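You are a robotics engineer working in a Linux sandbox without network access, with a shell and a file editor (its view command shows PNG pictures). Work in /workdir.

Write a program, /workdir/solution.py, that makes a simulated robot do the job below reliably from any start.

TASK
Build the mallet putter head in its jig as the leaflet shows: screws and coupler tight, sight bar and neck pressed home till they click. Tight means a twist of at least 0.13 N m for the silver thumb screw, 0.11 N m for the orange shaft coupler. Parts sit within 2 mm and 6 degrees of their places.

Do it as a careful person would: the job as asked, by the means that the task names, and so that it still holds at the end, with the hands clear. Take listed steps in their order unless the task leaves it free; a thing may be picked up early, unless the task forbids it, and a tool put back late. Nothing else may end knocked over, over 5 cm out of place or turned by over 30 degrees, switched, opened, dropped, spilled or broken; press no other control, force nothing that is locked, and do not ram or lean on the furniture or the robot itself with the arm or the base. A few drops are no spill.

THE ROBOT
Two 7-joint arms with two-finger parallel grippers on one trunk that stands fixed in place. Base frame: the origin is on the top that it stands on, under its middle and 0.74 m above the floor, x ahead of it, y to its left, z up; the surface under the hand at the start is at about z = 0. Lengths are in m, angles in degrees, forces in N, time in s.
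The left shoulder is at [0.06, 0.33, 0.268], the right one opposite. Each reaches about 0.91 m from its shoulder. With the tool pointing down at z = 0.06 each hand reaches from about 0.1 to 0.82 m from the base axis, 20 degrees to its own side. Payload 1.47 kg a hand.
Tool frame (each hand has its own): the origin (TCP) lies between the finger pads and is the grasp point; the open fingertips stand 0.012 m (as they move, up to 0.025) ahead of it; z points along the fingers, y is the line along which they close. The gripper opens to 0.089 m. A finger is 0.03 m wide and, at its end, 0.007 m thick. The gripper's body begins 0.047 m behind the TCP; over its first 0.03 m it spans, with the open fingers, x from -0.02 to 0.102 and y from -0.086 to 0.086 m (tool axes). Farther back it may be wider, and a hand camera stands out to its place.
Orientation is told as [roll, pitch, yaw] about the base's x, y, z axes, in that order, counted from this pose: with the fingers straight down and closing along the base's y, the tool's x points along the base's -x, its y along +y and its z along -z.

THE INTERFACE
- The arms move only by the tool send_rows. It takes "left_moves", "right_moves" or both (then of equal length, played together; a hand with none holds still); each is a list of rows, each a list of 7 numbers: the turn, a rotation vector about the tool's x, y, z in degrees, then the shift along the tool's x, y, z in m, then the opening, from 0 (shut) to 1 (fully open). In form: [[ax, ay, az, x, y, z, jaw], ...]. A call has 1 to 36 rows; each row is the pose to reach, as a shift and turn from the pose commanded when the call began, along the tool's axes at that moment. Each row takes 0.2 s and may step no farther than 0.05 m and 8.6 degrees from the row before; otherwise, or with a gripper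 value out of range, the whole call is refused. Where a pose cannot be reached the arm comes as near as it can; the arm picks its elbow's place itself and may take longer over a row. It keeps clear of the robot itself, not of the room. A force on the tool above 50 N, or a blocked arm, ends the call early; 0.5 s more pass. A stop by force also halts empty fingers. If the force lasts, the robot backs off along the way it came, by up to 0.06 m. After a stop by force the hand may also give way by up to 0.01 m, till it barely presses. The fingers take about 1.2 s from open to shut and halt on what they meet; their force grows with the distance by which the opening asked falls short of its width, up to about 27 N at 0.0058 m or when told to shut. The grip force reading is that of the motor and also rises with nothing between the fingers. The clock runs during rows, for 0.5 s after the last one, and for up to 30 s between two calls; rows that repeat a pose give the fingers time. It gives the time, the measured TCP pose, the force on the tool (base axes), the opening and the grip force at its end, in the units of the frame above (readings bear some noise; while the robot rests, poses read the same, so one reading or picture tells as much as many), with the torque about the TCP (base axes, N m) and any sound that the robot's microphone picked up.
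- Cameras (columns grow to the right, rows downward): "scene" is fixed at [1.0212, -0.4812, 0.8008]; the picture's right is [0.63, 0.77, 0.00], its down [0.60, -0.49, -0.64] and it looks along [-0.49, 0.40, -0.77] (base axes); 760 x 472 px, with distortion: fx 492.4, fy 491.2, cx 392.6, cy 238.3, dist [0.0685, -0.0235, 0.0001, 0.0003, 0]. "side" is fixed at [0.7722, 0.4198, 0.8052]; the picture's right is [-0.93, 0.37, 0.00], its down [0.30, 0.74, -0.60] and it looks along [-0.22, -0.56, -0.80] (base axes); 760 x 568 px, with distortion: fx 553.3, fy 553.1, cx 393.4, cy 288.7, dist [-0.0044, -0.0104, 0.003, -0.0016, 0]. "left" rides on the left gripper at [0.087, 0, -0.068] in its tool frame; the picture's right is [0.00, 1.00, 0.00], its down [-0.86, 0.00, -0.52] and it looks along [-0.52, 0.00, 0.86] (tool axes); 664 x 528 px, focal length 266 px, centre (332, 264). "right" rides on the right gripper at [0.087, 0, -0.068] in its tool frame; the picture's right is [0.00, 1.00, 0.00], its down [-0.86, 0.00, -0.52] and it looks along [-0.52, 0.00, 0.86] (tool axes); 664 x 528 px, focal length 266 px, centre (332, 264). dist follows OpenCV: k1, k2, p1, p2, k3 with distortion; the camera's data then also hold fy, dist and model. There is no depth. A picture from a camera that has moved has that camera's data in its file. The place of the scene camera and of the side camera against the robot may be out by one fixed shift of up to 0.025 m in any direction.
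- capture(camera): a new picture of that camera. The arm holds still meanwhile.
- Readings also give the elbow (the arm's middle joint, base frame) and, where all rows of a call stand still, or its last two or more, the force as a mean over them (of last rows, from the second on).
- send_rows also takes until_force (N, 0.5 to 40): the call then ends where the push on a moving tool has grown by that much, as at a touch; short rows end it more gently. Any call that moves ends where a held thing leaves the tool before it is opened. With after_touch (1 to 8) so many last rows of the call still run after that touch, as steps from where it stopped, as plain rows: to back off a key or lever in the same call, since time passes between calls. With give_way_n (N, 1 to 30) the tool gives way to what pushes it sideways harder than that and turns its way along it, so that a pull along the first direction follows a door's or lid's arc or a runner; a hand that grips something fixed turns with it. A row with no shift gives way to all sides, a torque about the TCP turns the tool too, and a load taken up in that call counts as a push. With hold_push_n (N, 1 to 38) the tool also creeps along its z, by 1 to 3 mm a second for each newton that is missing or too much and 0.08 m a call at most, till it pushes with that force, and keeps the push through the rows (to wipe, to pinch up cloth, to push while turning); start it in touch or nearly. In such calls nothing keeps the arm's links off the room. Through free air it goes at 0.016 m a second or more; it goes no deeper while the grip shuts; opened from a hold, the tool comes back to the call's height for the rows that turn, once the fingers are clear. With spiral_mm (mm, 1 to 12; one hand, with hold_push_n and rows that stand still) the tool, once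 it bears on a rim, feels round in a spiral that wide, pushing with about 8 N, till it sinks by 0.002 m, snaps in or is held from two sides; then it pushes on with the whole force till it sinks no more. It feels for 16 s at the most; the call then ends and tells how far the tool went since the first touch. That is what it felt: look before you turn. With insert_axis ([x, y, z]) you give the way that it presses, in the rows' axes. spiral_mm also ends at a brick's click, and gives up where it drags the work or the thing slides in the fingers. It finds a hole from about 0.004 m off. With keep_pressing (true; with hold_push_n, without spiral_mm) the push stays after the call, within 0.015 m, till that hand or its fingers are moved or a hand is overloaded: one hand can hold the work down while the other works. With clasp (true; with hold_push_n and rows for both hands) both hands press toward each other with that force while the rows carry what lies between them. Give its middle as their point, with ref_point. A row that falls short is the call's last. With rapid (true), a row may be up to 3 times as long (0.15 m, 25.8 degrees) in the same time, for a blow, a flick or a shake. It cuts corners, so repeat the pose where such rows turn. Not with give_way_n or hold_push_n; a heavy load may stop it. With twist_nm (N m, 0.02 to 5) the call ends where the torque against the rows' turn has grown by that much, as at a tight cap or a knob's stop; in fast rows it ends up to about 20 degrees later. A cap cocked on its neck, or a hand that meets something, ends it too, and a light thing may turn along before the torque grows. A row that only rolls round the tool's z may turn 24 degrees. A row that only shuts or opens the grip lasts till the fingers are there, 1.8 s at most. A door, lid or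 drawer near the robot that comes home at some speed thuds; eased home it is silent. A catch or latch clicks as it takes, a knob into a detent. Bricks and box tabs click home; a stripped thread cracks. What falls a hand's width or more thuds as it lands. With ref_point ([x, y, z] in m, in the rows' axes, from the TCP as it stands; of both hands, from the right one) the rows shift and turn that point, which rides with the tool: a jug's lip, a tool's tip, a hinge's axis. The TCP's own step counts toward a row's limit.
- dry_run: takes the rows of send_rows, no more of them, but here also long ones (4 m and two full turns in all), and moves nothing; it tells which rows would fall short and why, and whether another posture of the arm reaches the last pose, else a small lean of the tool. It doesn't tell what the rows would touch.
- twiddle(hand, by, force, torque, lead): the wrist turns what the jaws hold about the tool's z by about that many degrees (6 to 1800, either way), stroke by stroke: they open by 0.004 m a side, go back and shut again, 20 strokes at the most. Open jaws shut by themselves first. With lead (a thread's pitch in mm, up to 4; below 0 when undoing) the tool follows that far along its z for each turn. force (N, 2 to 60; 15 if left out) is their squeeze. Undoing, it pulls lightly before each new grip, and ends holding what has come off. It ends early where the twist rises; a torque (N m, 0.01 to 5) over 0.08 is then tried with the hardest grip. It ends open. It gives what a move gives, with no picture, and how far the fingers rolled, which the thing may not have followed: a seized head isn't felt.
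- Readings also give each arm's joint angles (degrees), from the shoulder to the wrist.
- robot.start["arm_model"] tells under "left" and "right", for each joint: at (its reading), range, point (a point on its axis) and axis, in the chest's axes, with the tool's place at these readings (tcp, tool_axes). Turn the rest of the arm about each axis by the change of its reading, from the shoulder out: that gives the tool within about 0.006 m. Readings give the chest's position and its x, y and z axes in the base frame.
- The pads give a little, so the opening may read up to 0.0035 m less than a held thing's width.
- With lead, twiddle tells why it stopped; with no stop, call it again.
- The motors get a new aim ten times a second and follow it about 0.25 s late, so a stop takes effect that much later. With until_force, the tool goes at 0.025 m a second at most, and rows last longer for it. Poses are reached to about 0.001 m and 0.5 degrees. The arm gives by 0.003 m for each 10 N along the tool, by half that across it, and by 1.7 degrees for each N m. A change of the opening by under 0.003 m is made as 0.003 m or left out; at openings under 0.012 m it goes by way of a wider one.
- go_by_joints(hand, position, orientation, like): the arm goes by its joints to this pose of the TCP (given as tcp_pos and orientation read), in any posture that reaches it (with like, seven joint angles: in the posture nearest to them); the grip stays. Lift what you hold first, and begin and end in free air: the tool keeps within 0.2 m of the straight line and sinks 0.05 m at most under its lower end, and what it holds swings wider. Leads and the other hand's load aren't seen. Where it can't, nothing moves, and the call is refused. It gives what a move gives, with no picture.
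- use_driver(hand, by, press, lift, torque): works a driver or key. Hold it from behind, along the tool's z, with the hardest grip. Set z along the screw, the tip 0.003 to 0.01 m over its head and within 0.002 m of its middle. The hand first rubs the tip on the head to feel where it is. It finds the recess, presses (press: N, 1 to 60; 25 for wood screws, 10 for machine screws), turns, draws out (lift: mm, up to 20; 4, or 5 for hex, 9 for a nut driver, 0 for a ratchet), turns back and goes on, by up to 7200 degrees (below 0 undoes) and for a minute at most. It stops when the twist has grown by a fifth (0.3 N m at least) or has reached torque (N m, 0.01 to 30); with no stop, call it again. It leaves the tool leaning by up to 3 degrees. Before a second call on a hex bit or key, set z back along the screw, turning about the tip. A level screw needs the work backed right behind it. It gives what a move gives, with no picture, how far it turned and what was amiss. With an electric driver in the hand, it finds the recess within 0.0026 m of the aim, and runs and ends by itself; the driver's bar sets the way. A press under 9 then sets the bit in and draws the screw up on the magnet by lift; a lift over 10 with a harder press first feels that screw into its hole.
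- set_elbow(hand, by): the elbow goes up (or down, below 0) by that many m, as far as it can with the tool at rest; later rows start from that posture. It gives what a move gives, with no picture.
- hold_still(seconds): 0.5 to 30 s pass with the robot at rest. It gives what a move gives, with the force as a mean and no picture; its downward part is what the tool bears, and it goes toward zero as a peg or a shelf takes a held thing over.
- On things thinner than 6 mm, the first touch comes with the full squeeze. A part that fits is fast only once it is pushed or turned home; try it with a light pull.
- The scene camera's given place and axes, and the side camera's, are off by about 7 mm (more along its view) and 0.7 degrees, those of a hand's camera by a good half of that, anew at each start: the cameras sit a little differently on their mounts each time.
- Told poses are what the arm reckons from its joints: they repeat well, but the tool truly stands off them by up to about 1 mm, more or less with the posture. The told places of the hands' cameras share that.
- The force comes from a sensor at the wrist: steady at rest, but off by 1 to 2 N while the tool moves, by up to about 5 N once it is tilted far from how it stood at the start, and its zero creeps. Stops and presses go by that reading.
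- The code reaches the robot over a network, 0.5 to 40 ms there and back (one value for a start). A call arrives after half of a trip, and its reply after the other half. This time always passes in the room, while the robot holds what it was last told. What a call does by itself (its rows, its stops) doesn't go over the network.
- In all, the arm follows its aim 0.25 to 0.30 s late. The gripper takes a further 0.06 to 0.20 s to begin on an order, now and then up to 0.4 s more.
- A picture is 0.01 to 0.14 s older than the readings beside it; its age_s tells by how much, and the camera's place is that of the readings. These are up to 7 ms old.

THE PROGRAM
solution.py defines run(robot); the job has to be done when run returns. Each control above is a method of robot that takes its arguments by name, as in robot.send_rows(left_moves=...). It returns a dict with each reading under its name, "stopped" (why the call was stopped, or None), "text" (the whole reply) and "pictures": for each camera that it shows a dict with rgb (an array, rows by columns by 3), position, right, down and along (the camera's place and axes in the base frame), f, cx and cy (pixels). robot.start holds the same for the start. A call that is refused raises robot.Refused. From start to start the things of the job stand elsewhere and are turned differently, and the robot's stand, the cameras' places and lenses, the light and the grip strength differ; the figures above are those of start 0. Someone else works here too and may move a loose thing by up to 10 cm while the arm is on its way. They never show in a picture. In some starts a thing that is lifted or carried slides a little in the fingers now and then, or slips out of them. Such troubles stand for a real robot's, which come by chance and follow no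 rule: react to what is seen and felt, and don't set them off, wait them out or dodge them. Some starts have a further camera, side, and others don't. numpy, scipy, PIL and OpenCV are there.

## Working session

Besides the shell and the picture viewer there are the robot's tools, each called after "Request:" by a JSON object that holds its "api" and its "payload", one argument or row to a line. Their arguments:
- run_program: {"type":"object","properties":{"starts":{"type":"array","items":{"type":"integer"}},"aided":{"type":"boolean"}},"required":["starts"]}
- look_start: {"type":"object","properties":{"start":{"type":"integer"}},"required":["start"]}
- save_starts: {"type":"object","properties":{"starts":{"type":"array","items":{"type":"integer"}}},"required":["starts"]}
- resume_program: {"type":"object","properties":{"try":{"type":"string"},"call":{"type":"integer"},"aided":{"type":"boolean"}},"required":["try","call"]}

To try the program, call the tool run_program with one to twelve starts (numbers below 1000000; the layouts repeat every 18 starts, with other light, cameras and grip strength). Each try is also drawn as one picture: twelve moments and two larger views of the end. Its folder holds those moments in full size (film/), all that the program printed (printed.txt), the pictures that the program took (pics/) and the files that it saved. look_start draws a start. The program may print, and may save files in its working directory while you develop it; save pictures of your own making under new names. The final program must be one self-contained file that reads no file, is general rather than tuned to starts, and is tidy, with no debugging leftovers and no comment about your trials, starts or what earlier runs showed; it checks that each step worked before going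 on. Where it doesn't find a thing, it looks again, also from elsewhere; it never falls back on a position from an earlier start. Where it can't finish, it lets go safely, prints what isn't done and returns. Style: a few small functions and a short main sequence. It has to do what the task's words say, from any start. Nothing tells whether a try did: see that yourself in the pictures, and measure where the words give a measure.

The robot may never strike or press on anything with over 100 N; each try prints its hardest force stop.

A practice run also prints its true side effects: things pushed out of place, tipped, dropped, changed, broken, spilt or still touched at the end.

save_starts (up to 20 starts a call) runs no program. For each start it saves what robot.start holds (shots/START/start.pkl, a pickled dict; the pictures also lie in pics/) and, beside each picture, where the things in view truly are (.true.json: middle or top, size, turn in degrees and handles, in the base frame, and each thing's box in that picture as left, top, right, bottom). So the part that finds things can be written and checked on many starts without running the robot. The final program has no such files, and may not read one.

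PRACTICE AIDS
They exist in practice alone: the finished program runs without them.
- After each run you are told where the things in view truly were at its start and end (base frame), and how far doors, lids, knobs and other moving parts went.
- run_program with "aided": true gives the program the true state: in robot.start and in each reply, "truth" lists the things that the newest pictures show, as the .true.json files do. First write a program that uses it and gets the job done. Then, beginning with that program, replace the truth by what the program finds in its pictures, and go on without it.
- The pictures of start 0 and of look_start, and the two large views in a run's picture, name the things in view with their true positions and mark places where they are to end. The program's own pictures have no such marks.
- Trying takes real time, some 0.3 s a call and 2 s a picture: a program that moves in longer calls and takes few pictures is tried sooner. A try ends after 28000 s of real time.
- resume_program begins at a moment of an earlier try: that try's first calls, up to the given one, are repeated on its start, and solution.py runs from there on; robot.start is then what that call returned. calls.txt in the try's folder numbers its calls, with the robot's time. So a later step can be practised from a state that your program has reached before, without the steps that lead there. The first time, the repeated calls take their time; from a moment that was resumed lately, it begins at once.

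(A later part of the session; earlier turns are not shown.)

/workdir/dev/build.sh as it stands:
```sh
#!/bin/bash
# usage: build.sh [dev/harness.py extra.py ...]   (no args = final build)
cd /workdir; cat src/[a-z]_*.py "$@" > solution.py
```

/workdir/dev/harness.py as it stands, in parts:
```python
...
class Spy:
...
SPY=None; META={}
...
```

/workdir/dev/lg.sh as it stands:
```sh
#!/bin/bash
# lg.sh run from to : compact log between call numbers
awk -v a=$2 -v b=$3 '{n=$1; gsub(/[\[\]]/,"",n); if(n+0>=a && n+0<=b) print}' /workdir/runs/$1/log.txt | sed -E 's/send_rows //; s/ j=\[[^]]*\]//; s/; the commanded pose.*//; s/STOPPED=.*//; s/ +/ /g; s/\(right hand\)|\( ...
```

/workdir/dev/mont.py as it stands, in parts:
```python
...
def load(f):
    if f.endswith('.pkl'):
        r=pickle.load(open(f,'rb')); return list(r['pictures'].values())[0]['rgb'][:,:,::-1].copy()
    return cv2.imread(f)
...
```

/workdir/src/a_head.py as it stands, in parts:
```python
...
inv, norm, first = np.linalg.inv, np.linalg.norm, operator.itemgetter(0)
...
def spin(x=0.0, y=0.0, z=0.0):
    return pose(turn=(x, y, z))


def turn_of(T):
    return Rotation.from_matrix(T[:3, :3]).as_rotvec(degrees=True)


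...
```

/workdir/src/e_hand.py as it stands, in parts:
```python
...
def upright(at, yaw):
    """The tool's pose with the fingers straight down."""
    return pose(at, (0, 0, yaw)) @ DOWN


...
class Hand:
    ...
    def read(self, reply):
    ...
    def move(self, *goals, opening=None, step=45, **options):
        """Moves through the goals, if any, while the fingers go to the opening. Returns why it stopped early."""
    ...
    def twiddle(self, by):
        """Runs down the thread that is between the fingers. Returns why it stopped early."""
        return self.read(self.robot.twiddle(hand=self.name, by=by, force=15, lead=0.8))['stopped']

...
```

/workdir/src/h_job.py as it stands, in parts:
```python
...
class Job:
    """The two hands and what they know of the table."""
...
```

```bash
cd /workdir
grep -h -o 'heard:[^;]*' runs/012_*/log.txt | cut -c1-40 | sort | uniq -c; dev/lg.sh 012_start17 108 147; echo; dev/lg.sh 012_start4 172 179; echo; dev/lg.sh 012_start3 660 675
```

```text
      6 heard: snap 
 109 t=191.8 r p=[ 356.9 -426.2 61.2] o=[ -0.3 0. -95.3] F=[ 0.2 -0.2 0.2] M=[0.04, 0.04, 0.01] w=66.0/0.1 
 111 t=193.8 r p=[ 408. -360.7 61.1] o=[ 0. 0. -95.2] F=[0. 0.2 0. ] M=[-0.02, 0.0, 0.01] w=66.0/0.0 
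[112] locate damper 1.72 [ 408.6 -360.2 -2. ] tilt 0.2 yaw 175.0 moved [ 0. 0.3 -0.4]
[112] way up [ 408.6 -360.2 -2. ] tilt 0.2 yaw 175.0
[112] grip damper right 3.5 w5+8 tilt0 at[ 0. 12.5 33.4] final=True -> None
 113 t=196.7 r p=[ 408.1 -371.7 56.6] o=[ -0.3 -0.1 -95.1] F=[0.2 0. 0.2] M=[0.0, 0.03, 0.01] w=12.7/0.1 
 114 t=198.4 r {'until_force': 5} p=[ 407.4 -372.3 31.4] o=[ -0.3 -0.1 -95.1] F=[0.1 0. 0.2] M=[0.0, 0.01, 0.02] w=12.7/0.1 
 115 t=200.0 r p=[ 407.4 -372.3 31.4] o=[ -0.3 -0.1 -95.1] F=[ 0.1 -0.1 0.4] M=[0.01, 0.02, 0.02] w=4.7/26.3 
 116 t=201.4 r p=[ 407.2 -372.3 51.4] o=[ -0.3 -0.1 -95.1] F=[ 0.1 -0.1 0.2] M=[0.01, 0.03, 0.01] w=4.7/26.7 
[116] CHECKPOINT picked damper t 201.4 real 407 cpu 52
[116] CHECKPOINT fetched damper t 201.4 real 407 cpu 52
 117 t=204.4 r p=[544.6 -32.1 80.8] o=[ -0.3 -0.1 -89.9] F=[ 0. 0. -0.1] M=[0.0, 0.01, 0.01] w=4.7/26.7 
 119 t=205.6 r p=[465.3 -33.3 80. ] o=[ -0.6 -0.2 -89.9] F=[0.2 0.2 0.1] M=[-0.03, 0.02, 0.01] w=4.7/25.9 
 121 t=206.8 r p=[505.3 28.7 80.9] o=[ -0.4 -0.7 -90.3] F=[0. 0.1 0.3] M=[-0.01, 0.0, 0.01] w=4.7/26.2 
[122] refine in line_up share 0.59 n=2627 moved [ 0.8 0.9 -1.5] [ 0.2 -0.2 0. ] [480. 40.5 -1.6] tilt 0.4 yaw -0.0
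[122] in_fingers damper 1.36 slid [ 0. -0.2 -0.4] [1. 0. 0.1]
 123 t=208.5 r p=[505.4 28. 66.2] o=[ -0.6 -0.2 -89.8] F=[-0.1 0. 0.2] M=[0.0, 0.0, 0.01] w=4.7/26.2 
[123] tool [506.1 28.4 46.7] short 10
 124 t=209.7 r {'until_force': 4} p=[506.4 28.4 56.3] o=[ -0.6 -0.2 -89.9] F=[-0.2 0.1 0.2] M=[-0.01, 0.05, 0.01] w=4.7/26.9 
 125 t=210.8 r p=[506.5 28.4 56.5] o=[ -0.4 -0.1 -89.9] F=[ 0.2 -0.2 0.8] M=[-0.01, -0.01, 0.02] w=12.7/0.1 
 126 t=212.2 r p=[506.1 28.3 97. ] o=[ -0.4 -0.1 -89.9] F=[ 0.1 -0.1 0.2] M=[0.03, 0.02, 0.01] w=12.7/0.1 
 127 t=213.4 r p=[550.8 9.7 75.8] o=[ 0. 0. -89.8] F=[0.1 0.1 0.2] M=[-0.01, 0.01, 0.02] w=12.7/0.0 
 129 t=214.6 r p=[460.6 10. 76.2] o=[ 0.2 0.1 -90.1] F=[0.2 0.1 0.1] M=[-0.01, 0.03, 0.01] w=12.7/0.1 
 131 t=215.8 r p=[505.6 51.1 76.1] o=[ 0. 0. -90.1] F=[0.1 0. 0.3] M=[0.0, 0.01, 0.01] w=12.7/0.0 
[132] check damper 0.99 [-0.2 -0.9 -0.1] [-1.9 1.2 0.8] home False
 133 t=218.8 r p=[506.2 41.1 61.8] o=[ -0.1 0. -150.1] F=[0.1 0. 0.2] M=[0.0, 0.01, 0.02] w=0.0/22.7 
 134 t=220.0 r {'until_force': 4} p=[506.4 41.4 55.5] o=[ -0.1 0. -150.1] F=[-0.2 -0.1 1.2] M=[-0.05, 0.02, 0.01] w=0.0/22.2 stopped in row 2 : FORCE
 135 t=222.2 r {'hold_push_n': 10} p=[506.8 41.8 55.4] o=[ -0.1 0.1 -150.1] F=[-1.9 -2.4 8.7] M=[-0.1, 0.12, 0.04] w=0.0/22.1 
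 136 t=224.3 r {'hold_push_n': 22} p=[506.8 41.9 55.4] o=[ 0. 0. -150.1] F=[-7.6 -7.6 21.5] M=[-0.23, 0.28, 0.04] w=0.0/21.5 
 137 t=226.5 r {'hold_push_n': 30} p=[506.8 42.1 55.4] o=[ 0. 0. -150.] F=[-11.6 -11. 30.4] M=[-0.32, 0.37, 0.07] w=0.0/21.5 
 138 t=228.7 r {'hold_push_n': 38} p=[508. 43. 55.4] o=[ 0. 0.1 -150. ] F=[-12.8 -11.6 37.1] M=[-0.4, 0.52, 0.07] w=0.0/22.5 
 139 t=230.0 r p=[507.1 41.2 73.2] o=[ -0.2 0. -150.1] F=[0.1 0.1 0.2] M=[-0.02, 0.03, 0.01] w=0.0/22.9 
[139] FAILED Failed('the damper does not go down')
 140 t=231.6 r p=[506.4 40.9 118.9] o=[ -0.2 0. -150.1] F=[0.1 0.1 0.2] M=[-0.01, 0.02, 0.01] w=0.0/22.6 
 141 t=235.3 r p=[ 499.6 -329.1 299.7] o=[-0.1 -0.3 90.1] F=[0.2 0.2 0.2] M=[-0.03, 0.04, 0.01] w=0.0/22.7 
[141] CHECKPOINT recovered t 235.3 real 486 cpu 53
[141] grip damper left inf None -> None
 142 t=249.4 l p=[551. -30.3 76.4] o=[ 0.2 0. -89.9] F=[-0.2 0.2 0.4] M=[-0.02, -0.02, -0.01] w=0.0/22.8 
 144 t=250.8 l p=[460.5 -29.9 76.7] o=[ 0.3 0. -89.9] F=[0.2 0.4 0.4] M=[-0.05, 0.04, 0.0] w=0.0/23.1 
 146 t=252.0 l p=[506.4 39.8 76.5] o=[ 0.2 -0.1 -89.9] F=[0.4 0.4 0.3] M=[-0.06, 0.06, -0.01] w=0.0/22.5 
[147] locate damper 0.52 [505. 47.2 21.1] tilt 7.1 yaw 0.8 moved [0. 7.5 7.8]
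[147] FAILED Failed('the damper is no longer where it was')

[172] check blue weight 1.23 [-0. 0.4 -0.1] [-0.4 0.4 0. ] home False
 173 t=247.0 r p=[499.3 156.1 64. ] o=[ 0.1 -0.2 165.3] F=[-0.2 -0.1 0.4] M=[0.01, -0.02, 0.0] w=0.0/22.8 
 174 t=248.3 r {'until_force': 4} p=[499.4 156.5 54.9] o=[ 0.1 -0.2 165.3] F=[-0.2 0. 0.9] M=[0.03, -0.06, 0.01] w=0.0/22.5 stopped in row 2 : FORCE
 175 t=249.6 r p=[499.7 156.3 95. ] o=[ 0.1 -0.2 165.3] F=[-0.3 -0.1 0.2] M=[0.01, -0.04, 0.0] w=0.0/22.1 
[175] pressed blue weight top at 55.8
[175] CHECKPOINT placed blue weight t 249.6 real 527 cpu 65
 176 t=252.5 r p=[ 499.8 -231.3 300.1] o=[ 0.2 -0.2 90. ] F=[0. 0. 0.2] M=[0.0, 0.01, 0.0] w=0.0/22.7 
[176] grip gold weight left 0.0 w16+8 tilt0 at[ 0. 0. 33.8] final=True -> None
 177 t=257.7 l p=[ 366.5 -229.9 59.7] o=[ -0.1 -0.2 -175.3] F=[ 0.5 -0.6 0.3] M=[0.09, 0.08, 0.01] w=0.0/22.6 
[177] FAILED Failed('the left hand did not get where it was to go')
 178 t=259.2 l p=[ 367.2 -229.1 105.3] o=[ -0.1 -0.2 -175.3] F=[ 0.2 -0.5 0.2] M=[0.07, 0.03, 0.0] w=0.0/22.6 
 179 t=264.0 l p=[499.1 508.6 301.7] o=[ 0.3 0.1 -90.1] F=[ 0.6 -0.6 0.4] M=[0.1, 0.1, 0.01] w=0.0/22.6 
[179] CHECKPOINT recovered t 264.0 real 549 cpu 65
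[179] grip gold weight left 0.0 w16+8 tilt0 at[ 0. 0. 33.8] final=True -> None

 660 t=1964.0 l p=[530.2 40. 185.8] o=[ 20.9 -43.4 -104.6] F=[ 0.4 -0.8 -1.3] M=[-0.07, -0.03, 0.0] w=17.7/28.4 
[660] in_fingers coupler 1.31 slid [-0.1 0.2 -0.5] [-0. -1.2 -0.1]
 661 t=1966.5 r p=[522.6 -19. 215. ] o=[ 20.2 41.9 -76.3] F=[0.2 1.2 0.7] M=[-0.24, 0.05, 0.02] w=26.7/0.0 
 662 t=1968.1 r {'until_force': 5} p=[526.5 -4.9 201. ] o=[ 20.3 41.5 -76. ] F=[0.2 1.1 0.6] M=[-0.22, 0.06, 0.0] w=26.7/0.0 
 663 t=1969.5 r p=[526.3 -4.9 200.9] o=[ 20.3 41.5 -76. ] F=[-0.2 0.9 0.3] M=[-0.16, 0.01, 0.04] w=17.7/28.0 
 664 t=1970.9 l p=[530.3 39.8 185.8] o=[ 20.9 -43.5 -104.6] F=[ 0.4 -0.7 -1.2] M=[-0.1, -0.03, 0.0] w=26.7/0.1 
 665 t=1972.3 l p=[523. 68.8 212.8] o=[ 20.9 -43.4 -104.6] F=[ 0.6 -0.2 -0.8] M=[-0.11, 0.0, -0.03] w=26.7/0.0 
 666 t=1973.5 l p=[513.5 103.5 247.2] o=[ 20.9 -43.4 -104.6] F=[ 0.2 -0.4 -1.1] M=[-0.11, -0.04, 0.01] w=26.7/0.0 
 667 t=1975.7 l p=[500.5 409.8 301.2] o=[ 0.1 -0.1 -90. ] F=[-0.4 -0.3 -0.6] M=[0.04, -0.06, 0.01] w=26.7/0.1 
[667] CHECKPOINT fetched coupler t 1975.7 real 3865 cpu 101
 668 t=1979.4 r p=[541.3 18. 143.3] o=[ 0. -0.1 -150.1] F=[0.4 1.2 0.4] M=[-0.19, 0.1, 0.0] w=17.7/28.1 
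 670 t=1981.4 r p=[501.4 86.6 142.9] o=[ 0. -0.1 -150.1] F=[0.4 1. 0.6] M=[-0.16, 0.09, 0.0] w=17.7/28.0 
 672 t=1982.7 r p=[521. 84.9 145.7] o=[ 0. 0.1 -149.9] F=[0. 1.7 0.2] M=[-0.27, 0.02, -0.01] w=17.7/27.9 right hand out of reach, approached as far as the arm can: row 3 (row 3: joint 1 at its end (1 is at the shoulder); short by 
[672] FAILED Failed('the right hand did not get where it was to go')
 673 t=1983.7 r p=[523.2 83.1 157.6] o=[ -0.1 0.2 -150.5] F=[0.5 1.3 0.4] M=[-0.21, 0.12, 0.0] w=17.7/27.5 right hand out of reach, approached as far as the arm can: row 2 (row 2: joint 1 at its end (1 is at the shoulder); short b
 674 t=1987.7 r p=[ 499.9 -330.7 298.5] o=[ 0. 0.1 90. ] F=[0.5 1.4 0.3] M=[-0.22, 0.11, 0.0] w=17.7/27.7 
 675 t=1990.5 go_by_joints r p=[ 500.2 -330.2 299.8] o=[ 0.1 0.2 89.9] F=[0.5 1.5 0.4] M=[-0.25, 0.1, 0.0] w=17.7/27.6 
[675] CHECKPOINT recovered t 1990.5 real 3893 cpu 101
[675] CHECKPOINT fetched coupler t 1990.5 real 3893 cpu 101
```

```bash
cd /workdir; grep -E '^  177 ' runs/012_start4/log.txt | cut -c1-600; for s in 0 3 4 9 12 17; do echo == $s; grep -E 'find jig' runs/012_start$s/log.txt| cut -c1-100; grep -E 'refine in line_up' runs/012_start$s/log.txt | head -13 | sed -E 's/.*\] \[([^]]*)\] tilt ([0-9.]+).*/[\1] \2;/' | tr -s ' ' | tr '\n' ' '; echo; grep -B3 -E 'pressed' runs/012_start$s/log.txt | grep -E 'until_force|pressed' | sed -E 's/.*p=\[([^]]*)\].*/\1/' | tr '\n' ' '; echo; grep -E '\] check' runs/012_start$s/log.txt | head -13 | sed -E 's/.*check (.*) ([0-9.]+) \[([^]]*)\].*home (.).*/\1 \2 [\3]\4;/' | tr -s ' ' | tr '\n' ' '; echo; done
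```

```text
  177 t=257.7 send_rows l  p=[ 366.5 -229.9   59.7] o=[  -0.1   -0.2 -175.3] F=[ 0.5 -0.6  0.3] M=[0.09, 0.08, 0.01] w=0.0/22.6 j=[ 30  54  45  80 -40  63  87] 
== 0
[8] find jig 1.73 [533.  -60.   -0.3] tilt 0.6 yaw 0.4
[35] find jig 2.01 [528.5 -61.7   0.3] tilt 1.0 yaw -0.2
[529.9 -60.3 0.2] 0.8; [529.9 -59.6 -0.1] 0.6; [530. -60. 0.6] 0.5; [529.9 -59.7 -0. ] 0.4; [529.9 -59.9 0.1] 0.4; [529.9 -60. -0.1] 0.2; [530. -59.8 -0.1] 0.2; [529.9 -59.9 -0.2] 0.1; [530. -60.2 -0.1] 0.0; [530.3 -60. 0. ] 0.0; [530.2 -60. 0.1] 0.0; [530. -60. -0.1] 0.1; [530.2 -60.1 -0.1] 0.1; 
567.1 -59.9  55.4 [88] pressed face insert top at 55.5 555.5 -59.7  55.5 [117] pressed damper top at 55.3 499.  -76.4  55.3 [146] pressed blue weight top at 56.3 499.2 -42.8  55.4 [175] pressed blue weight top at 55.5 542.1 -99.6  55.3 [204] pressed gold weight top at 55.9 542.3 -19.7  55.4 [233] pressed gold weight top at 55.3 
face insert 1.27 [ 0. 0.7 -0.1]F; damper 1.03 [0.5 0.1 0.3]F; blue weight 1.08 [0.6 0.1 1.4]F; blue weight 1.20 [0.1 0.1 2.3]F; gold weight 1.19 [0.6 0.2 2. ]F; gold weight 1.13 [0.7 0.2 2.6]F; crown 1.42 [-0.4 0.5 -0.2]T; 
== 3
[8] find jig 2.15 [529.7  39.5   0.7] tilt 0.2 yaw -0.0
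[35] find jig 1.97 [529.2  39.8  -0.3] tilt 0.3 yaw -0.2
[529.8 40. 0.1] 0.1; [529.9 39.9 0.1] 0.0; [530.4 40.4 0.1] 0.1; [530.2 40.4 0.1] 0.1; [530.4 40.4 0.3] 0.1; [530.2 40.3 0. ] 0.1; [529.8 40.3 -0. ] 0.0; [530.1 40.2 -0.1] 0.1; [530. 40.4 0.2] 0.0; [529.5 40.6 30.8] 0.0; [530.3 39.9 0.2] 0.1; [561.8 82.5 18.7] 0.1; [561.7 82.8 17.7] 0.1; 
567.   40.1  55.2 [104] pressed face insert top at 55.6 556.   40.   55.3 [134] pressed damper top at 55.7 499.8  23.7  55.2 [164] pressed blue weight top at 55.7 499.7  57.3  55.4 [194] pressed blue weight top at 55.6 542.4   0.6  55.2 [223] pressed gold weight top at 55.9 542.1  80.6  55.4 [252] pressed gold weight top at 55.5 
face insert 1.44 [-0.6 0.2 1.5]F; damper 1.21 [0.9 0.4 0. ]F; blue weight 1.22 [ 0.3 -0.9 1.7]F; blue weight 1.27 [0.3 0.5 2.3]F; gold weight 1.22 [-0. -0.2 -0.6]F; gold weight 1.12 [ 0.5 -0.2 2.6]F; crown 1.34 [ 0.2 0.4 -0.1]T; thumb screw 1.26 [-1.2 0.8 0.2]T; thumb screw 1.34 [ 0.1 -0.6 -1.4]F; sight bar 0.89 [-0.1 -0.1 0.4]T; neck 0.99 [ 1.4 -0.7 1. ]T; ferrule 0.84 [ 0.1 -0.2 0.1]T; coupler 1.35 [-0.7 0.6 2.4]F; 
== 4
[8] find jig 1.78 [528.8 138.4  -1.5] tilt 0.3 yaw 0.0
[35] find jig 1.90 [530.6 139.2  -0.2] tilt 0.3 yaw -0.1
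[530.3 140.4 0.2] 0.2; [529.8 140. -0.6] 0.2; [529.7 139.1 -0.7] 0.2; [530. 139.3 0.3] 0.1; [530.5 140. 0. ] 0.0; [529.9 139.2 -0. ] 0.1; [529.9 140.1 -0.1] 0.1; 
566.4 139.8  55.4 [87] pressed face insert top at 55.7 555.3 140.   54.9 [117] pressed damper top at 55.0 498.8 122.8  55.  [146] pressed blue weight top at 54.9 499.4 156.5  54.9 [175] pressed blue weight top at 55.8 542.8 100.1  55.4 [208] pressed gold weight top at 55.6 542.2 179.5  54.8 [239] pressed gold weight top at 55.5 
face insert 1.59 [0.3 0.5 0.3]F; damper 1.10 [0.2 0.2 0.8]F; blue weight 1.29 [0.3 0. 1.1]F; blue weight 1.23 [-0. 0.4 -0.1]F; gold weight 1.19 [ 0.6 -0.6 3.5]F; gold weight 1.16 [0.3 0. 1.9]F; crown 1.26 [ 1. -0.4 -0.5]T; 
== 9
[8] find jig 1.93 [478.8 -60.9  -0.2] tilt 0.5 yaw -0.0
[35] find jig 1.80 [479.5 -60.   -1.2] tilt 0.3 yaw 0.1
[479.3 -59.7 0.2] 0.2; [479.2 -59.4 -0. ] 0.1; [479.7 -59.5 -0.1] 0.2; [479.8 -58.9 0.3] 0.1; [479.9 -59.2 0.2] 0.2; [480. -59.2 0.3] 0.1; [479.7 -59.2 0.8] 0.1; [479.7 -59.2 -0.1] 0.1; [479.7 -59.2 -0.1] 0.0; [478.8 -59.9 31.1] 0.1; [479. -60. -0.3] 0.1; [510.8 -17.6 18.7] 0.1; [511.4 -16.6 17.3] 0.1; 
515.6 -59.5  55.6 [88] pressed face insert top at 55.6 504.9 -59.3  55.4 [118] pressed damper top at 55.5 448.8 -76.6  55.  [147] pressed blue weight top at 55.6 448.4 -42.5  55.5 [176] pressed blue weight top at 55.9 492.3 -98.7  55.4 [205] pressed gold weight top at 55.8 491.6 -19.3  55.9 [260] pressed gold weight top at 55.8 
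face insert 1.20 [-0.5 0.4 -0.9]F; damper 0.98 [-0.2 -0.1 1.4]F; blue weight 1.24 [0. 0. 2.2]F; blue weight 1.19 [0.5 0.4 2.3]F; gold weight 1.10 [0.3 0. 2.4]F; gold weight 1.17 [ 0.4 -0.3 2.3]F; crown 1.41 [-0.4 0.2 0.1]T; thumb screw 1.58 [-1.1 -0.4 0.8]F; thumb screw 1.38 [-0.2 -0.1 -0.1]T; sight bar 0.90 [-0.6 0.3 -0.1]T; neck 0.87 [ 1.2 -0.5 1.4]T; ferrule 0.74 [-0.3 -0.3 -0.6]T; coupler 1.33 [-0.7 -0.4 2. ]F; 
== 12
[8] find jig 1.92 [529.3  38.7  -0.6] tilt 0.4 yaw -0.0
[35] find jig 1.90 [530.3  39.9   0.3] tilt 0.3 yaw 0.1
[530.7 40.4 0.4] 0.1; [530.1 40.2 0.5] 0.1; [530.3 39.3 0.2] 0.1; [530.1 40.2 0.2] 0.2; [530.2 39.8 0.5] 0.2; [530.2 39.6 -0.1] 0.3; [529.5 40.3 -0.1] 0.2; [530.6 39.9 0.2] 0.2; [530.7 39.7 0.3] 0.2; [530. 39.9 30.7] 0.2; [530.6 40.1 0.7] 0.2; [562.5 82.2 19.5] 0.2; [562.5 82. 17.7] 0.2; 
567.5  40.6  55.1 [87] pressed face insert top at 56.0 556.3  40.8  55.9 [134] pressed damper top at 56.1 499.9  22.1  55.4 [164] pressed blue weight top at 55.8 499.6  57.7  55.8 [209] pressed blue weight top at 55.7 542.9   0.2  55.8 [256] pressed gold weight top at 56.1 542.5  79.9  55.1 [287] pressed gold weight top at 55.5 
face insert 1.45 [ 0.3 -0.2 -0.5]F; damper 0.80 [ 0.7 -0.5 1.8]F; blue weight 1.21 [ 0.1 -0.3 2.6]F; blue weight 1.14 [-0.1 -0.1 -0.4]F; gold weight 1.17 [0.2 0.5 2.8]F; gold weight 1.20 [-0. -0.1 2.8]F; crown 1.29 [-0.1 0.3 -0.2]T; thumb screw 1.07 [-0.9 0.1 0.3]T; thumb screw 1.19 [-0.1 -0. -1.1]F; sight bar 0.96 [-0. 0.1 0.9]T; neck 0.89 [ 0.7 -0.7 -0.1]T; ferrule 0.69 [0.3 0. 1.2]T; coupler 1.31 [-0.5 0.4 1.6]F; 
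== 17
[8] find jig 2.10 [479.5  39.1  -1.9] tilt 0.4 yaw 0.1
[35] find jig 1.63 [478.4  39.1   0.2] tilt 0.9 yaw -0.0
[479.2 39.6 -0.1] 0.6; [480. 40.5 -1.6] 0.4; 
516.3  39.5  55.4 [105] pressed face insert top at 55.2 
face insert 1.23 [0.6 0. 0.6]F; damper 0.99 [-0.2 -0.9 -0.1]F; 
```

```bash
cd /workdir; python3 - <<'EOF'
import pickle
m=pickle.load(open('runs/012_start0/p292.pkl','rb'))
for t in m['truth']:
    if 'screw' in t['name'] or 'head' in t['name'] or 'jig' in t['name']: print(t)
EOF
cat > dev/m_torque.py <<'EOF'

def run(robot):
    global SPY,T0
    T0=time.time(); SPY=Spy(robot,301); job=Job(SPY); h=job.right
    tool=upright((516.6,-95,66.3),-150); h.opening=28.4
    def ang():
        r=SPY.capture(camera='right')
        t=[t for t in r['truth'] if 'screw' in t['name'] and abs(t['centre'][1]+.095)<.01][0]
        return {k:v for k,v in t.items() if k in('centre','turn','turn_deg','yaw','yaw_deg')}
    def wr(tw,by,step):
        h.move(tool,opening=28.4); h.move(opening=0); m0=h.torque[2]; st=h.move(h.aim@spin(z=by),step=step,twist_nm=tw)
        d=turn_of(inv(tool)@h.T)[2]; m=h.torque[2]-m0; h.move(opening=28.4)
        print(f'tw {tw} rolled {d:.1f} M {m:.2f}',bool(st),ang()); return st
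    print(ang())
    for k in range(7):
        if wr(0.06,60,14): break
    for tw in .06,.08,.1,.12,.14,.16,.18,.22: wr(tw,30,7)
    for kw in dict(force=15),dict(force=60),dict(force=60,torque=.3):
        h.move(tool,opening=28.4); r=h.read(SPY.twiddle(hand='right',by=120,lead=0.8,**kw)); h.move(tool,opening=28.4); print(kw,r['stopped'],ang())
    for tw in .06,.08,.1,.12,.14,.16,.2: wr(tw,-20,7)
EOF
dev/build.sh dev/harness.py dev/m_torque.py
```

```text
{'name': 'silver thumb screw', 'centre': [0.517, -0.095, 0.069], 'size': [0.019, 0.019, 0.027], 'yaw': 33.0, 'tilt': 2, 'foot_top_z': [0.055, 0.083]}
{'name': 'silver thumb screw', 'centre': [0.53, 0.069, 0.019], 'size': [0.019, 0.019, 0.027], 'yaw': 100.0, 'tilt': 97, 'foot_top_z': [0.006, 0.033]}
{'name': 'mallet head', 'centre': [0.527, -0.06, 0.023], 'size': [0.108, 0.086, 0.024], 'yaw': 90.0, 'tilt': 0, 'foot_top_z': [0.011, 0.035]}
{'name': 'putter jig', 'centre': [0.53, -0.06, 0.01], 'size': [0.17, 0.14, 0.02], 'yaw': 90.0, 'tilt': 0, 'foot_top_z': [0.0, 0.02]}
```

Request:
{"api": "resume_program", "payload": {
  "try": "012_start0",
  "call": 301,
  "aided": true
}}

```text
start 0: the program ran to its end; ended at 729 s after 108 calls; force stops 0; side effects: none; picture: runs/013_start0/film.png
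truly, at the start (base frame, m): gold putter weight middle [0.637, -0.423, 0.017], turned -144.0 degrees; gold putter weight middle [0.597, -0.428, 0.017], turned -12.0 degrees; blue putter weight middle [0.572, -0.28, 0.017], turned 167.0 degrees; blue putter weight middle [0.535, -0.424, 0.017], turned -112.0 degrees; white face insert middle [0.617, -0.274, 0.017], turned 91.0 degrees; red damper strip middle [0.499, -0.451, 0.017], turned -82.0 degrees; green crown plate middle [0.492, -0.19, 0.02], turned 31.0 degrees; black ferrule middle [0.486, 0.22, 0.018], turned -176.0 degrees; silver thumb screw middle [0.624, 0.211, 0.019], turned 130.0 degrees; silver thumb screw middle [0.532, 0.067, 0.019], turned 38.0 degrees; white sight bar middle [0.576, 0.14, 0.015], turned -86.0 degrees; gray putter neck middle [0.517, 0.165, 0.05], turned 90.0 degrees; orange shaft coupler middle [0.671, 0.238, 0.009], turned 160.0 degrees; putter leaflet middle [0.245, -0.021, 0.133], turned 103.0 degrees; putter weight board middle [0.561, -0.32, 0.008], turned 91.0 degrees; putter neck board middle [0.55, 0.165, 0.012], turned 90.0 degrees
truly, at the end (base frame, m): gold putter weight middle [0.542, -0.099, 0.023], turned -150.0 degrees; gold putter weight middle [0.541, -0.019, 0.023], turned -20.0 degrees; blue putter weight middle [0.498, -0.043, 0.023], turned -142.0 degrees; blue putter weight middle [0.499, -0.077, 0.023], turned -157.0 degrees; white face insert middle [0.565, -0.059, 0.023], turned 91.0 degrees; red damper strip middle [0.556, -0.059, 0.023], turned -89.0 degrees; green crown plate middle [0.527, -0.059, 0.038], turned 91.0 degrees; black ferrule middle [0.486, 0.22, 0.018], turned -176.0 degrees; silver thumb screw middle [0.517, -0.095, 0.039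], turned 161.0 degrees; silver thumb screw middle [0.53, 0.069, 0.019], turned 100.0 degrees; white sight bar middle [0.576, 0.14, 0.015], turned -86.0 degrees; gray putter neck middle [0.517, 0.165, 0.05], turned 90.0 degrees; orange shaft coupler middle [0.671, 0.238, 0.009], turned 160.0 degrees; mallet head middle [0.527, -0.06, 0.023], turned 91.0 degrees; putter jig middle [0.53, -0.06, 0.01], turned 90.0 degrees; putter weight board middle [0.561, -0.32, 0.008], turned 91.0 degrees
{'centre': [0.518, -0.095, 0.04], 'yaw': 34.0}
tw 0.06 rolled 60.2 M 0.02 False {'centre': [0.517, -0.095, 0.04], 'yaw': -26.0}
tw 0.06 rolled 59.9 M -0.02 False {'centre': [0.516, -0.095, 0.04], 'yaw': -86.0}
tw 0.06 rolled 59.9 M 0.00 False {'centre': [0.516, -0.095, 0.04], 'yaw': -145.0}
tw 0.06 rolled 46.8 M -0.02 True {'centre': [0.517, -0.095, 0.039], 'yaw': 168.0}
tw 0.06 rolled 1.1 M -0.04 True {'centre': [0.517, -0.095, 0.039], 'yaw': 167.0}
tw 0.08 rolled 4.5 M -0.02 True {'centre': [0.517, -0.095, 0.039], 'yaw': 163.0}
tw 0.1 rolled 4.8 M -0.03 True {'centre': [0.516, -0.095, 0.039], 'yaw': 158.0}
tw 0.12 rolled 2.5 M -0.03 True {'centre': [0.517, -0.095, 0.039], 'yaw': 156.0}
tw 0.14 rolled 2.4 M -0.01 True {'centre': [0.517, -0.095, 0.039], 'yaw': 153.0}
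tw 0.16 rolled 23.7 M -0.05 True {'centre': [0.516, -0.095, 0.039], 'yaw': 147.0}
tw 0.18 rolled 29.6 M 0.06 False {'centre': [0.516, -0.095, 0.039], 'yaw': 142.0}
tw 0.22 rolled 30.0 M 0.07 False {'centre': [0.516, -0.095, 0.039], 'yaw': 139.0}
{'force': 15} None {'centre': [0.516, -0.095, 0.039], 'yaw': 138.0}
{'force': 60} it turns too hard, or the strokes slip, at about 0.17 N m {'centre': [0.517, -0.095, 0.039], 'yaw': 140.0}
{'force': 60, 'torque': 0.3} None {'centre': [0.516, -0.095, 0.039], 'yaw': 137.0}
tw 0.06 rolled -0.7 M 0.06 True {'centre': [0.517, -0.095, 0.039], 'yaw': 137.0}
tw 0.08 rolled -1.5 M 0.08 True {'centre': [0.517, -0.095, 0.039], 'yaw': 138.0}
tw 0.1 rolled -1.2 M 0.09 True {'centre': [0.517, -0.095, 0.039], 'yaw': 138.0}
tw 0.12 rolled -1.6 M 0.08 True {'centre': [0.517, -0.095, 0.039], 'yaw': 139.0}
tw 0.14 rolled -19.6 M -0.02 True {'centre': [0.517, -0.095, 0.039], 'yaw': 143.0}
tw 0.16 rolled -19.6 M -0.04 False {'centre': [0.518, -0.095, 0.039], 'yaw': 147.0}
tw 0.2 rolled -20.0 M 0.00 False {'centre': [0.517, -0.095, 0.039], 'yaw': 161.0}
```

```bash
cd /workdir; dev/lg.sh 012_start12 314 379 200 | grep -v 'F=.*w=88' | head -70; echo; dev/lg.sh 012_start9 206 245 200 | grep -E '^\[|until|w=0|w=1'
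```

```text
 314 t=480.8 r p=[ 499.4 -330. 299.7] o=[-0.3 -0.1 90.1] F=[ 0.2 -0.2 -0.2] M=[0.01, 0.03, 0.0] w=20.0/0.0 
[314] grip thumb screw left 10.3 w26.5+8 tilt90 at[20.6 0. 13.2] final=False -> None
 315 t=484.6 l p=[495.9 238.3 128.2] o=[ -0.1 -0.3 -130.1] F=[-0.4 0.7 0. ] M=[-0.13, -0.05, 0.0] w=0.0/23.0 
 317 t=486.4 l p=[427.6 297.4 98.3] o=[ -0.1 -0.2 -130.5] F=[-0.2 0.8 0. ] M=[-0.14, -0.03, 0.01] w=0.0/22.9 
 319 t=488.1 l p=[506.7 321.3 128. ] o=[ -0.2 -0.2 -130.5] F=[-0.4 0.5 0.1] M=[-0.08, -0.06, 0.0] w=0.0/22.5 
[320] locate thumb screw 1.09 [517.1 312.7 23. ] tilt 100.4 yaw -39.6 moved [0.3 0. 0.2]
[320] grip thumb screw left 10.6 w26.5+8 tilt90 at[20.6 0. 13.2] final=False -> None
 321 t=492.4 l p=[501.1 326. 65.4] o=[ 10.4 0.1 -130.5] F=[-0.2 1.2 0.1] M=[-0.19, -0.03, -0.01] w=34.8/0.1 
 322 t=494.1 l {'until_force': 5} p=[504.2 324.7 48.4] o=[ 10.5 0.1 -130.5] F=[-0.5 1.3 0.7] M=[-0.19, -0.07, 0.01] w=34.8/0.5 stopped in row 2 : FORCE
 323 t=495.1 l p=[504.2 324.7 48.4] o=[ 10.5 0.1 -130.4] F=[-0.4 1. 0.5] M=[-0.16, -0.04, 0.01] w=34.8/0.0 
[323] FAILED Failed('the fingers missed the thumb screw')
 324 t=496.6 l p=[496.9 330.1 92.5] o=[ 10.5 0.1 -130.4] F=[-0.1 1. 0.1] M=[-0.17, -0.01, -0.01] w=34.8/0.0 
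 325 t=499.2 l p=[500.3 410.5 300.4] o=[ 0.2 0.2 -90.1] F=[-0.3 0.4 -0.2] M=[-0.1, -0.07, 0.01] w=34.8/0.0 
[325] CHECKPOINT recovered t 499.2 real 1030 cpu 66
 326 t=501.7 l p=[620.1 142.8 130.3] o=[ 0. -0.1 -89.8] F=[-0.4 0.6 0. ] M=[-0.11, -0.06, 0.0] w=34.8/0.1 
 328 t=503.3 l p=[469.8 203.4 129.9] o=[ 0. -0.1 -89.8] F=[-0.3 0.2 -0.2] M=[-0.04, -0.04, 0.01] w=34.8/0.1 
 330 t=505.0 l p=[620.7 264.2 129.5] o=[ -0.1 -0.1 -89.9] F=[ 0. 0.4 -0.4] M=[-0.09, -0.01, 0.01] w=34.8/0.1 
 332 t=506.6 l p=[469.7 323.5 130.4] o=[ 0.1 0.2 -90.3] F=[-0.6 0.4 -0.1] M=[-0.08, -0.11, 0.01] w=34.8/0.0 
 334 t=508.4 l p=[620.4 383.1 130. ] o=[ 0. -0.1 -90.2] F=[-0.4 0.4 -0.1] M=[-0.09, -0.06, 0.01] w=34.8/0.1 
 336 t=510.8 l p=[470.3 443.4 130.2] o=[ 0. -0.1 -90.2] F=[-0.4 0.4 -0.4] M=[-0.08, -0.06, -0.01] w=34.8/0.1 
 338 t=513.2 l p=[619.4 503.2 130.7] o=[ 0. 0.1 -90.1] F=[-0.2 0.5 -0.2] M=[-0.1, -0.03, 0.0] w=34.8/0.0 
[339] find thumb screw 1.25 [533.1 286.4 20.9] tilt 94.6 yaw -57.4
[339] grip thumb screw left 12.6 w26.5+8 tilt90 at[20.6 11. 13.2] final=False -> None
 340 t=524.1 l p=[499.5 217.8 128.4] o=[ -0.1 0.2 -141.1] F=[-0.7 0.6 -0.1] M=[-0.1, -0.11, 0.01] w=34.8/0.0 
 342 t=525.9 l p=[442.1 287.6 97.9] o=[ 0. -0.2 -141.1] F=[-0.4 0.4 0. ] M=[-0.09, -0.06, 0.0] w=34.8/0.0 
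 344 t=528.3 l p=[524.3 296.3 127.7] o=[ 0.1 -0.1 -141.2] F=[-0.7 0.7 0. ] M=[-0.12, -0.09, 0.0] w=34.8/0.0 
[345] locate thumb screw 1.11 [533.5 286. 22.6] tilt 98.6 yaw -55.0 moved [ 0.6 -0.2 0.8]
[345] grip thumb screw left 12.8 w26.5+8 tilt90 at[20.6 11. 13.2] final=False -> None
 346 t=535.4 l p=[529.5 308. 65. ] o=[ 8.6 -0.5 -142.3] F=[-0.6 1. 0. ] M=[-0.17, -0.08, 0.01] w=34.8/0.1 
 347 t=537.1 l {'until_force': 5} p=[532.7 305.5 41.5] o=[ 8.6 -0.4 -142.3] F=[-0.6 0.9 -0.2] M=[-0.15, -0.07, 0.0] w=34.8/0.1 
 348 t=538.7 l p=[532.6 305.5 41.5] o=[ 8.6 -0.4 -142.3] F=[-0.3 1. 0.3] M=[-0.18, -0.03, 0.0] w=26.8/28.0 
 349 t=540.1 l p=[532.6 305.7 61.7] o=[ 8.6 -0.4 -142.3] F=[-0.7 1. -0.4] M=[-0.17, -0.1, 0.0] w=26.8/27.7 
[349] CHECKPOINT picked thumb screw t 540.1 real 1102 cpu 79
 350 t=543.1 l p=[542.2 443.8 44.4] o=[ 8.6 -0.4 -142.4] F=[-0.8 0.9 -0.1] M=[-0.16, -0.1, 0.01] w=26.8/28.1 
 351 t=544.6 l {'until_force': 2.5} p=[542.6 444.4 32.8] o=[ 8.6 -0.4 -142.3] F=[-0.5 1.3 0.4] M=[-0.19, -0.08, 0.01] w=26.8/27.9 stopped in row 2 : FORCE
 352 t=545.7 l p=[542.6 444.4 32.7] o=[ 8.6 -0.4 -142.3] F=[-0.3 0.9 0. ] M=[-0.15, -0.03, 0.01] w=34.8/0.0 
 353 t=547.1 l p=[538.9 449.5 72.5] o=[ 8.6 -0.4 -142.3] F=[-0.5 1. -0.4] M=[-0.17, -0.07, 0.0] w=34.8/0.1 
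[353] PUT ASIDE
[353] grip thumb screw left 6.4 w9.6+8 tilt96 at[19.2 0. -2.6] final=False -> w19.4+8 tilt0 at[ 0. 0. 43.1] final=True
 354 t=550.7 l p=[457.6 462.5 66.6] o=[ -0.2 0. 127.8] F=[-0.6 0.5 0. ] M=[-0.11, -0.08, 0.01] w=34.8/0.0 
 356 t=551.9 l p=[528.8 518.3 66.6] o=[ 0.1 0. 127.9] F=[-0.5 0.6 0.2] M=[-0.12, -0.08, 0.0] w=34.8/0.1 
 358 t=553.3 l p=[535.5 434.9 66.8] o=[ 0.1 0. 127.6] F=[-0.7 0.9 0.2] M=[-0.16, -0.1, 0.0] w=34.8/0.1 
[359] locate thumb screw 1.13 [540. 420.9 12.9] tilt 96.9 yaw -53.4 moved [-3. -3.3 -0.7]
[359] grip thumb screw left 6.4 w9.6+8 tilt96 at[-19.2 0. -2.6] final=False -> w19.4+8 tilt0 at[ 0. 0. 43.1] final=True
 360 t=554.9 l p=[540.3 420.8 57.2] o=[ -0.2 1. 124.5] F=[-0.8 0.7 0.1] M=[-0.12, -0.11, 0.02] w=17.9/0.0 
 361 t=556.7 l {'until_force': 5} p=[539.4 421.1 31.7] o=[ -0.1 1. 124. ] F=[-0.6 0.7 0.2] M=[-0.12, -0.08, 0.01] w=17.9/0.0 
 362 t=558.0 l p=[539.4 421.1 31.7] o=[ -0.2 1. 124. ] F=[-0.2 0.6 -0.1] M=[-0.09, -0.04, 0.01] w=9.9/28.0 
 363 t=559.4 l p=[539.2 420.8 51.9] o=[ -0.2 1. 124. ] F=[-0.6 0.4 -0.3] M=[-0.09, -0.09, 0.01] w=9.9/27.9 
[363] CHECKPOINT picked thumb screw t 559.4 real 1134 cpu 80
 364 t=566.2 l p=[530.3 39.3 148.9] o=[ 17.7 -46.5 -102.9] F=[-0.3 3. -1. ] M=[-0.41, -0.03, -0.01] w=9.9/28.1 
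 372 t=577.6 l p=[530.7 39.6 148.9] o=[ 17.7 -46.5 -103. ] F=[-0.1 3. -0.9] M=[-0.38, -0.02, -0.01] w=9.9/27.7 
[372] in_fingers thumb screw 1.44 slid [-1. 0. 0.2] [-0. -2. -0.5]
 373 t=579.6 r p=[524.4 -20.9 179.6] o=[ 16.5 44.8 -77.8] F=[-0.6 -0.1 -0.2] M=[0.02, -0.05, -0.06] w=28.1/0.1 
 374 t=581.1 r {'until_force': 5} p=[527.1 -6.2 165.7] o=[ 16.5 44.8 -77.7] F=[-0.8 0. -0.2] M=[0.02, -0.08, -0.08] w=28.1/0.2 
 375 t=582.5 r p=[527.2 -6.2 165.6] o=[ 16.5 44.8 -77.8] F=[-0.2 0.1 -0.1] M=[-0.01, -0.08, -0.12] w=19.2/27.9 
 376 t=583.9 l p=[530.4 39.5 148.9] o=[ 17.8 -46.5 -103. ] F=[-0.2 3.1 -0.6] M=[-0.39, -0.03, -0.01] w=17.7/0.0 
 377 t=585.2 l p=[525.4 69.2 175.2] o=[ 17.8 -46.5 -103. ] F=[-0.2 2.8 -0.6] M=[-0.37, -0.03, 0.01] w=17.7/0.2 
 378 t=586.4 l p=[517.9 106.4 208.4] o=[ 17.8 -46.5 -103. ] F=[ 0. 2.8 -0.7] M=[-0.37, -0.01, -0.02] w=17.7/0.1 
 379 t=588.8 l p=[500.2 410.4 301. ] o=[ 0. 0. -89.7] F=[-0.3 0.5 0.3] M=[-0.11, -0.06, 0.0] w=17.7/0.0 
[379] CHECKPOINT fetched thumb screw t 588.8 real 1191 cpu 81

 206 t=294.9 r p=[ 469.8 -509.7 71.3] o=[ 0. -0.2 -176. ] F=[0.3 0.4 0.4] M=[-0.05, 0.03, -0.02] w=0.0/22.9 
 208 t=296.4 r p=[ 464. -419.4 71.3] o=[ -0.1 0.3 -176. ] F=[0.2 0.1 0.1] M=[-0.01, 0.03, -0.01] w=0.0/22.8 
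 210 t=297.7 r p=[ 536.4 -460.7 71.7] o=[ 0. -0.1 -176.1] F=[0. 0.1 0.4] M=[0.0, 0.02, -0.01] w=0.0/23.2 
[211] locate gold weight 1.01 [ 537.5 -459.6 8.8] tilt 3.1 yaw -161.7 moved [0.6 0.2 0. ]
[211] grip gold weight right 0.0 w16+8 tilt0 at[ 0. 0. 33.8] final=True -> None
 213 t=300.9 r {'until_force': 5} p=[ 535.3 -460.2 42.3] o=[ -1.8 2.8 -176.7] F=[0.3 0.2 0.2] M=[-0.03, 0.04, -0.01] w=24.1/0.0 
 214 t=302.4 r p=[ 536. -461.4 42.3] o=[ -1.8 2.8 -176.7] F=[0.1 0.2 0.2] M=[-0.01, 0.02, -0.01] w=0.0/23.3 
[215] FAILED Failed('the fingers missed the gold weight')
[217] CHECKPOINT recovered t 308.7 real 606 cpu 58
[231] find gold weight 1.70 [ 488.9 -435.2 9.3] tilt 3.7 yaw -26.3
[231] grip gold weight right 0.1 w16+8 tilt0 at[ 0. 0. 33.8] final=True -> None
[237] locate gold weight 1.53 [ 489.9 -434.6 9. ] tilt 3.6 yaw -161.8 moved [ 0. 0.5 -0.3]
[237] grip gold weight right 0.1 w16+8 tilt0 at[ 0. 0. 33.8] final=True -> None
 239 t=333.2 r {'until_force': 5} p=[ 488. -435.2 42.1] o=[ -1.4 3.1 -177.1] F=[0.4 0.2 0.2] M=[-0.03, 0.06, 0.0] w=24.1/0.1 
 240 t=334.7 r p=[ 488. -435.2 42.1] o=[ -1.4 3.1 -177.1] F=[0.3 0.2 0.5] M=[-0.03, 0.05, 0.0] w=16.0/27.7 
 241 t=336.1 r p=[ 487.7 -435.8 62.7] o=[ -1.4 3.1 -177.1] F=[0.4 0.4 0.1] M=[-0.05, 0.07, -0.02] w=16.0/28.1 
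[241] CHECKPOINT picked gold weight t 336.1 real 659 cpu 62
[241] CHECKPOINT fetched gold weight t 336.1 real 660 cpu 62
 242 t=339.5 r p=[432.7 -58.8 76.6] o=[ -0.1 0.1 -179.9] F=[ 0.3 -0.2 0. ] M=[0.03, 0.04, -0.01] w=16.0/28.1 
 244 t=340.7 r p=[432.2 20.4 75.9] o=[ 0.1 0.2 180. ] F=[ 0.6 0.3 -0.2] M=[-0.04, 0.09, -0.01] w=16.0/27.7 
```

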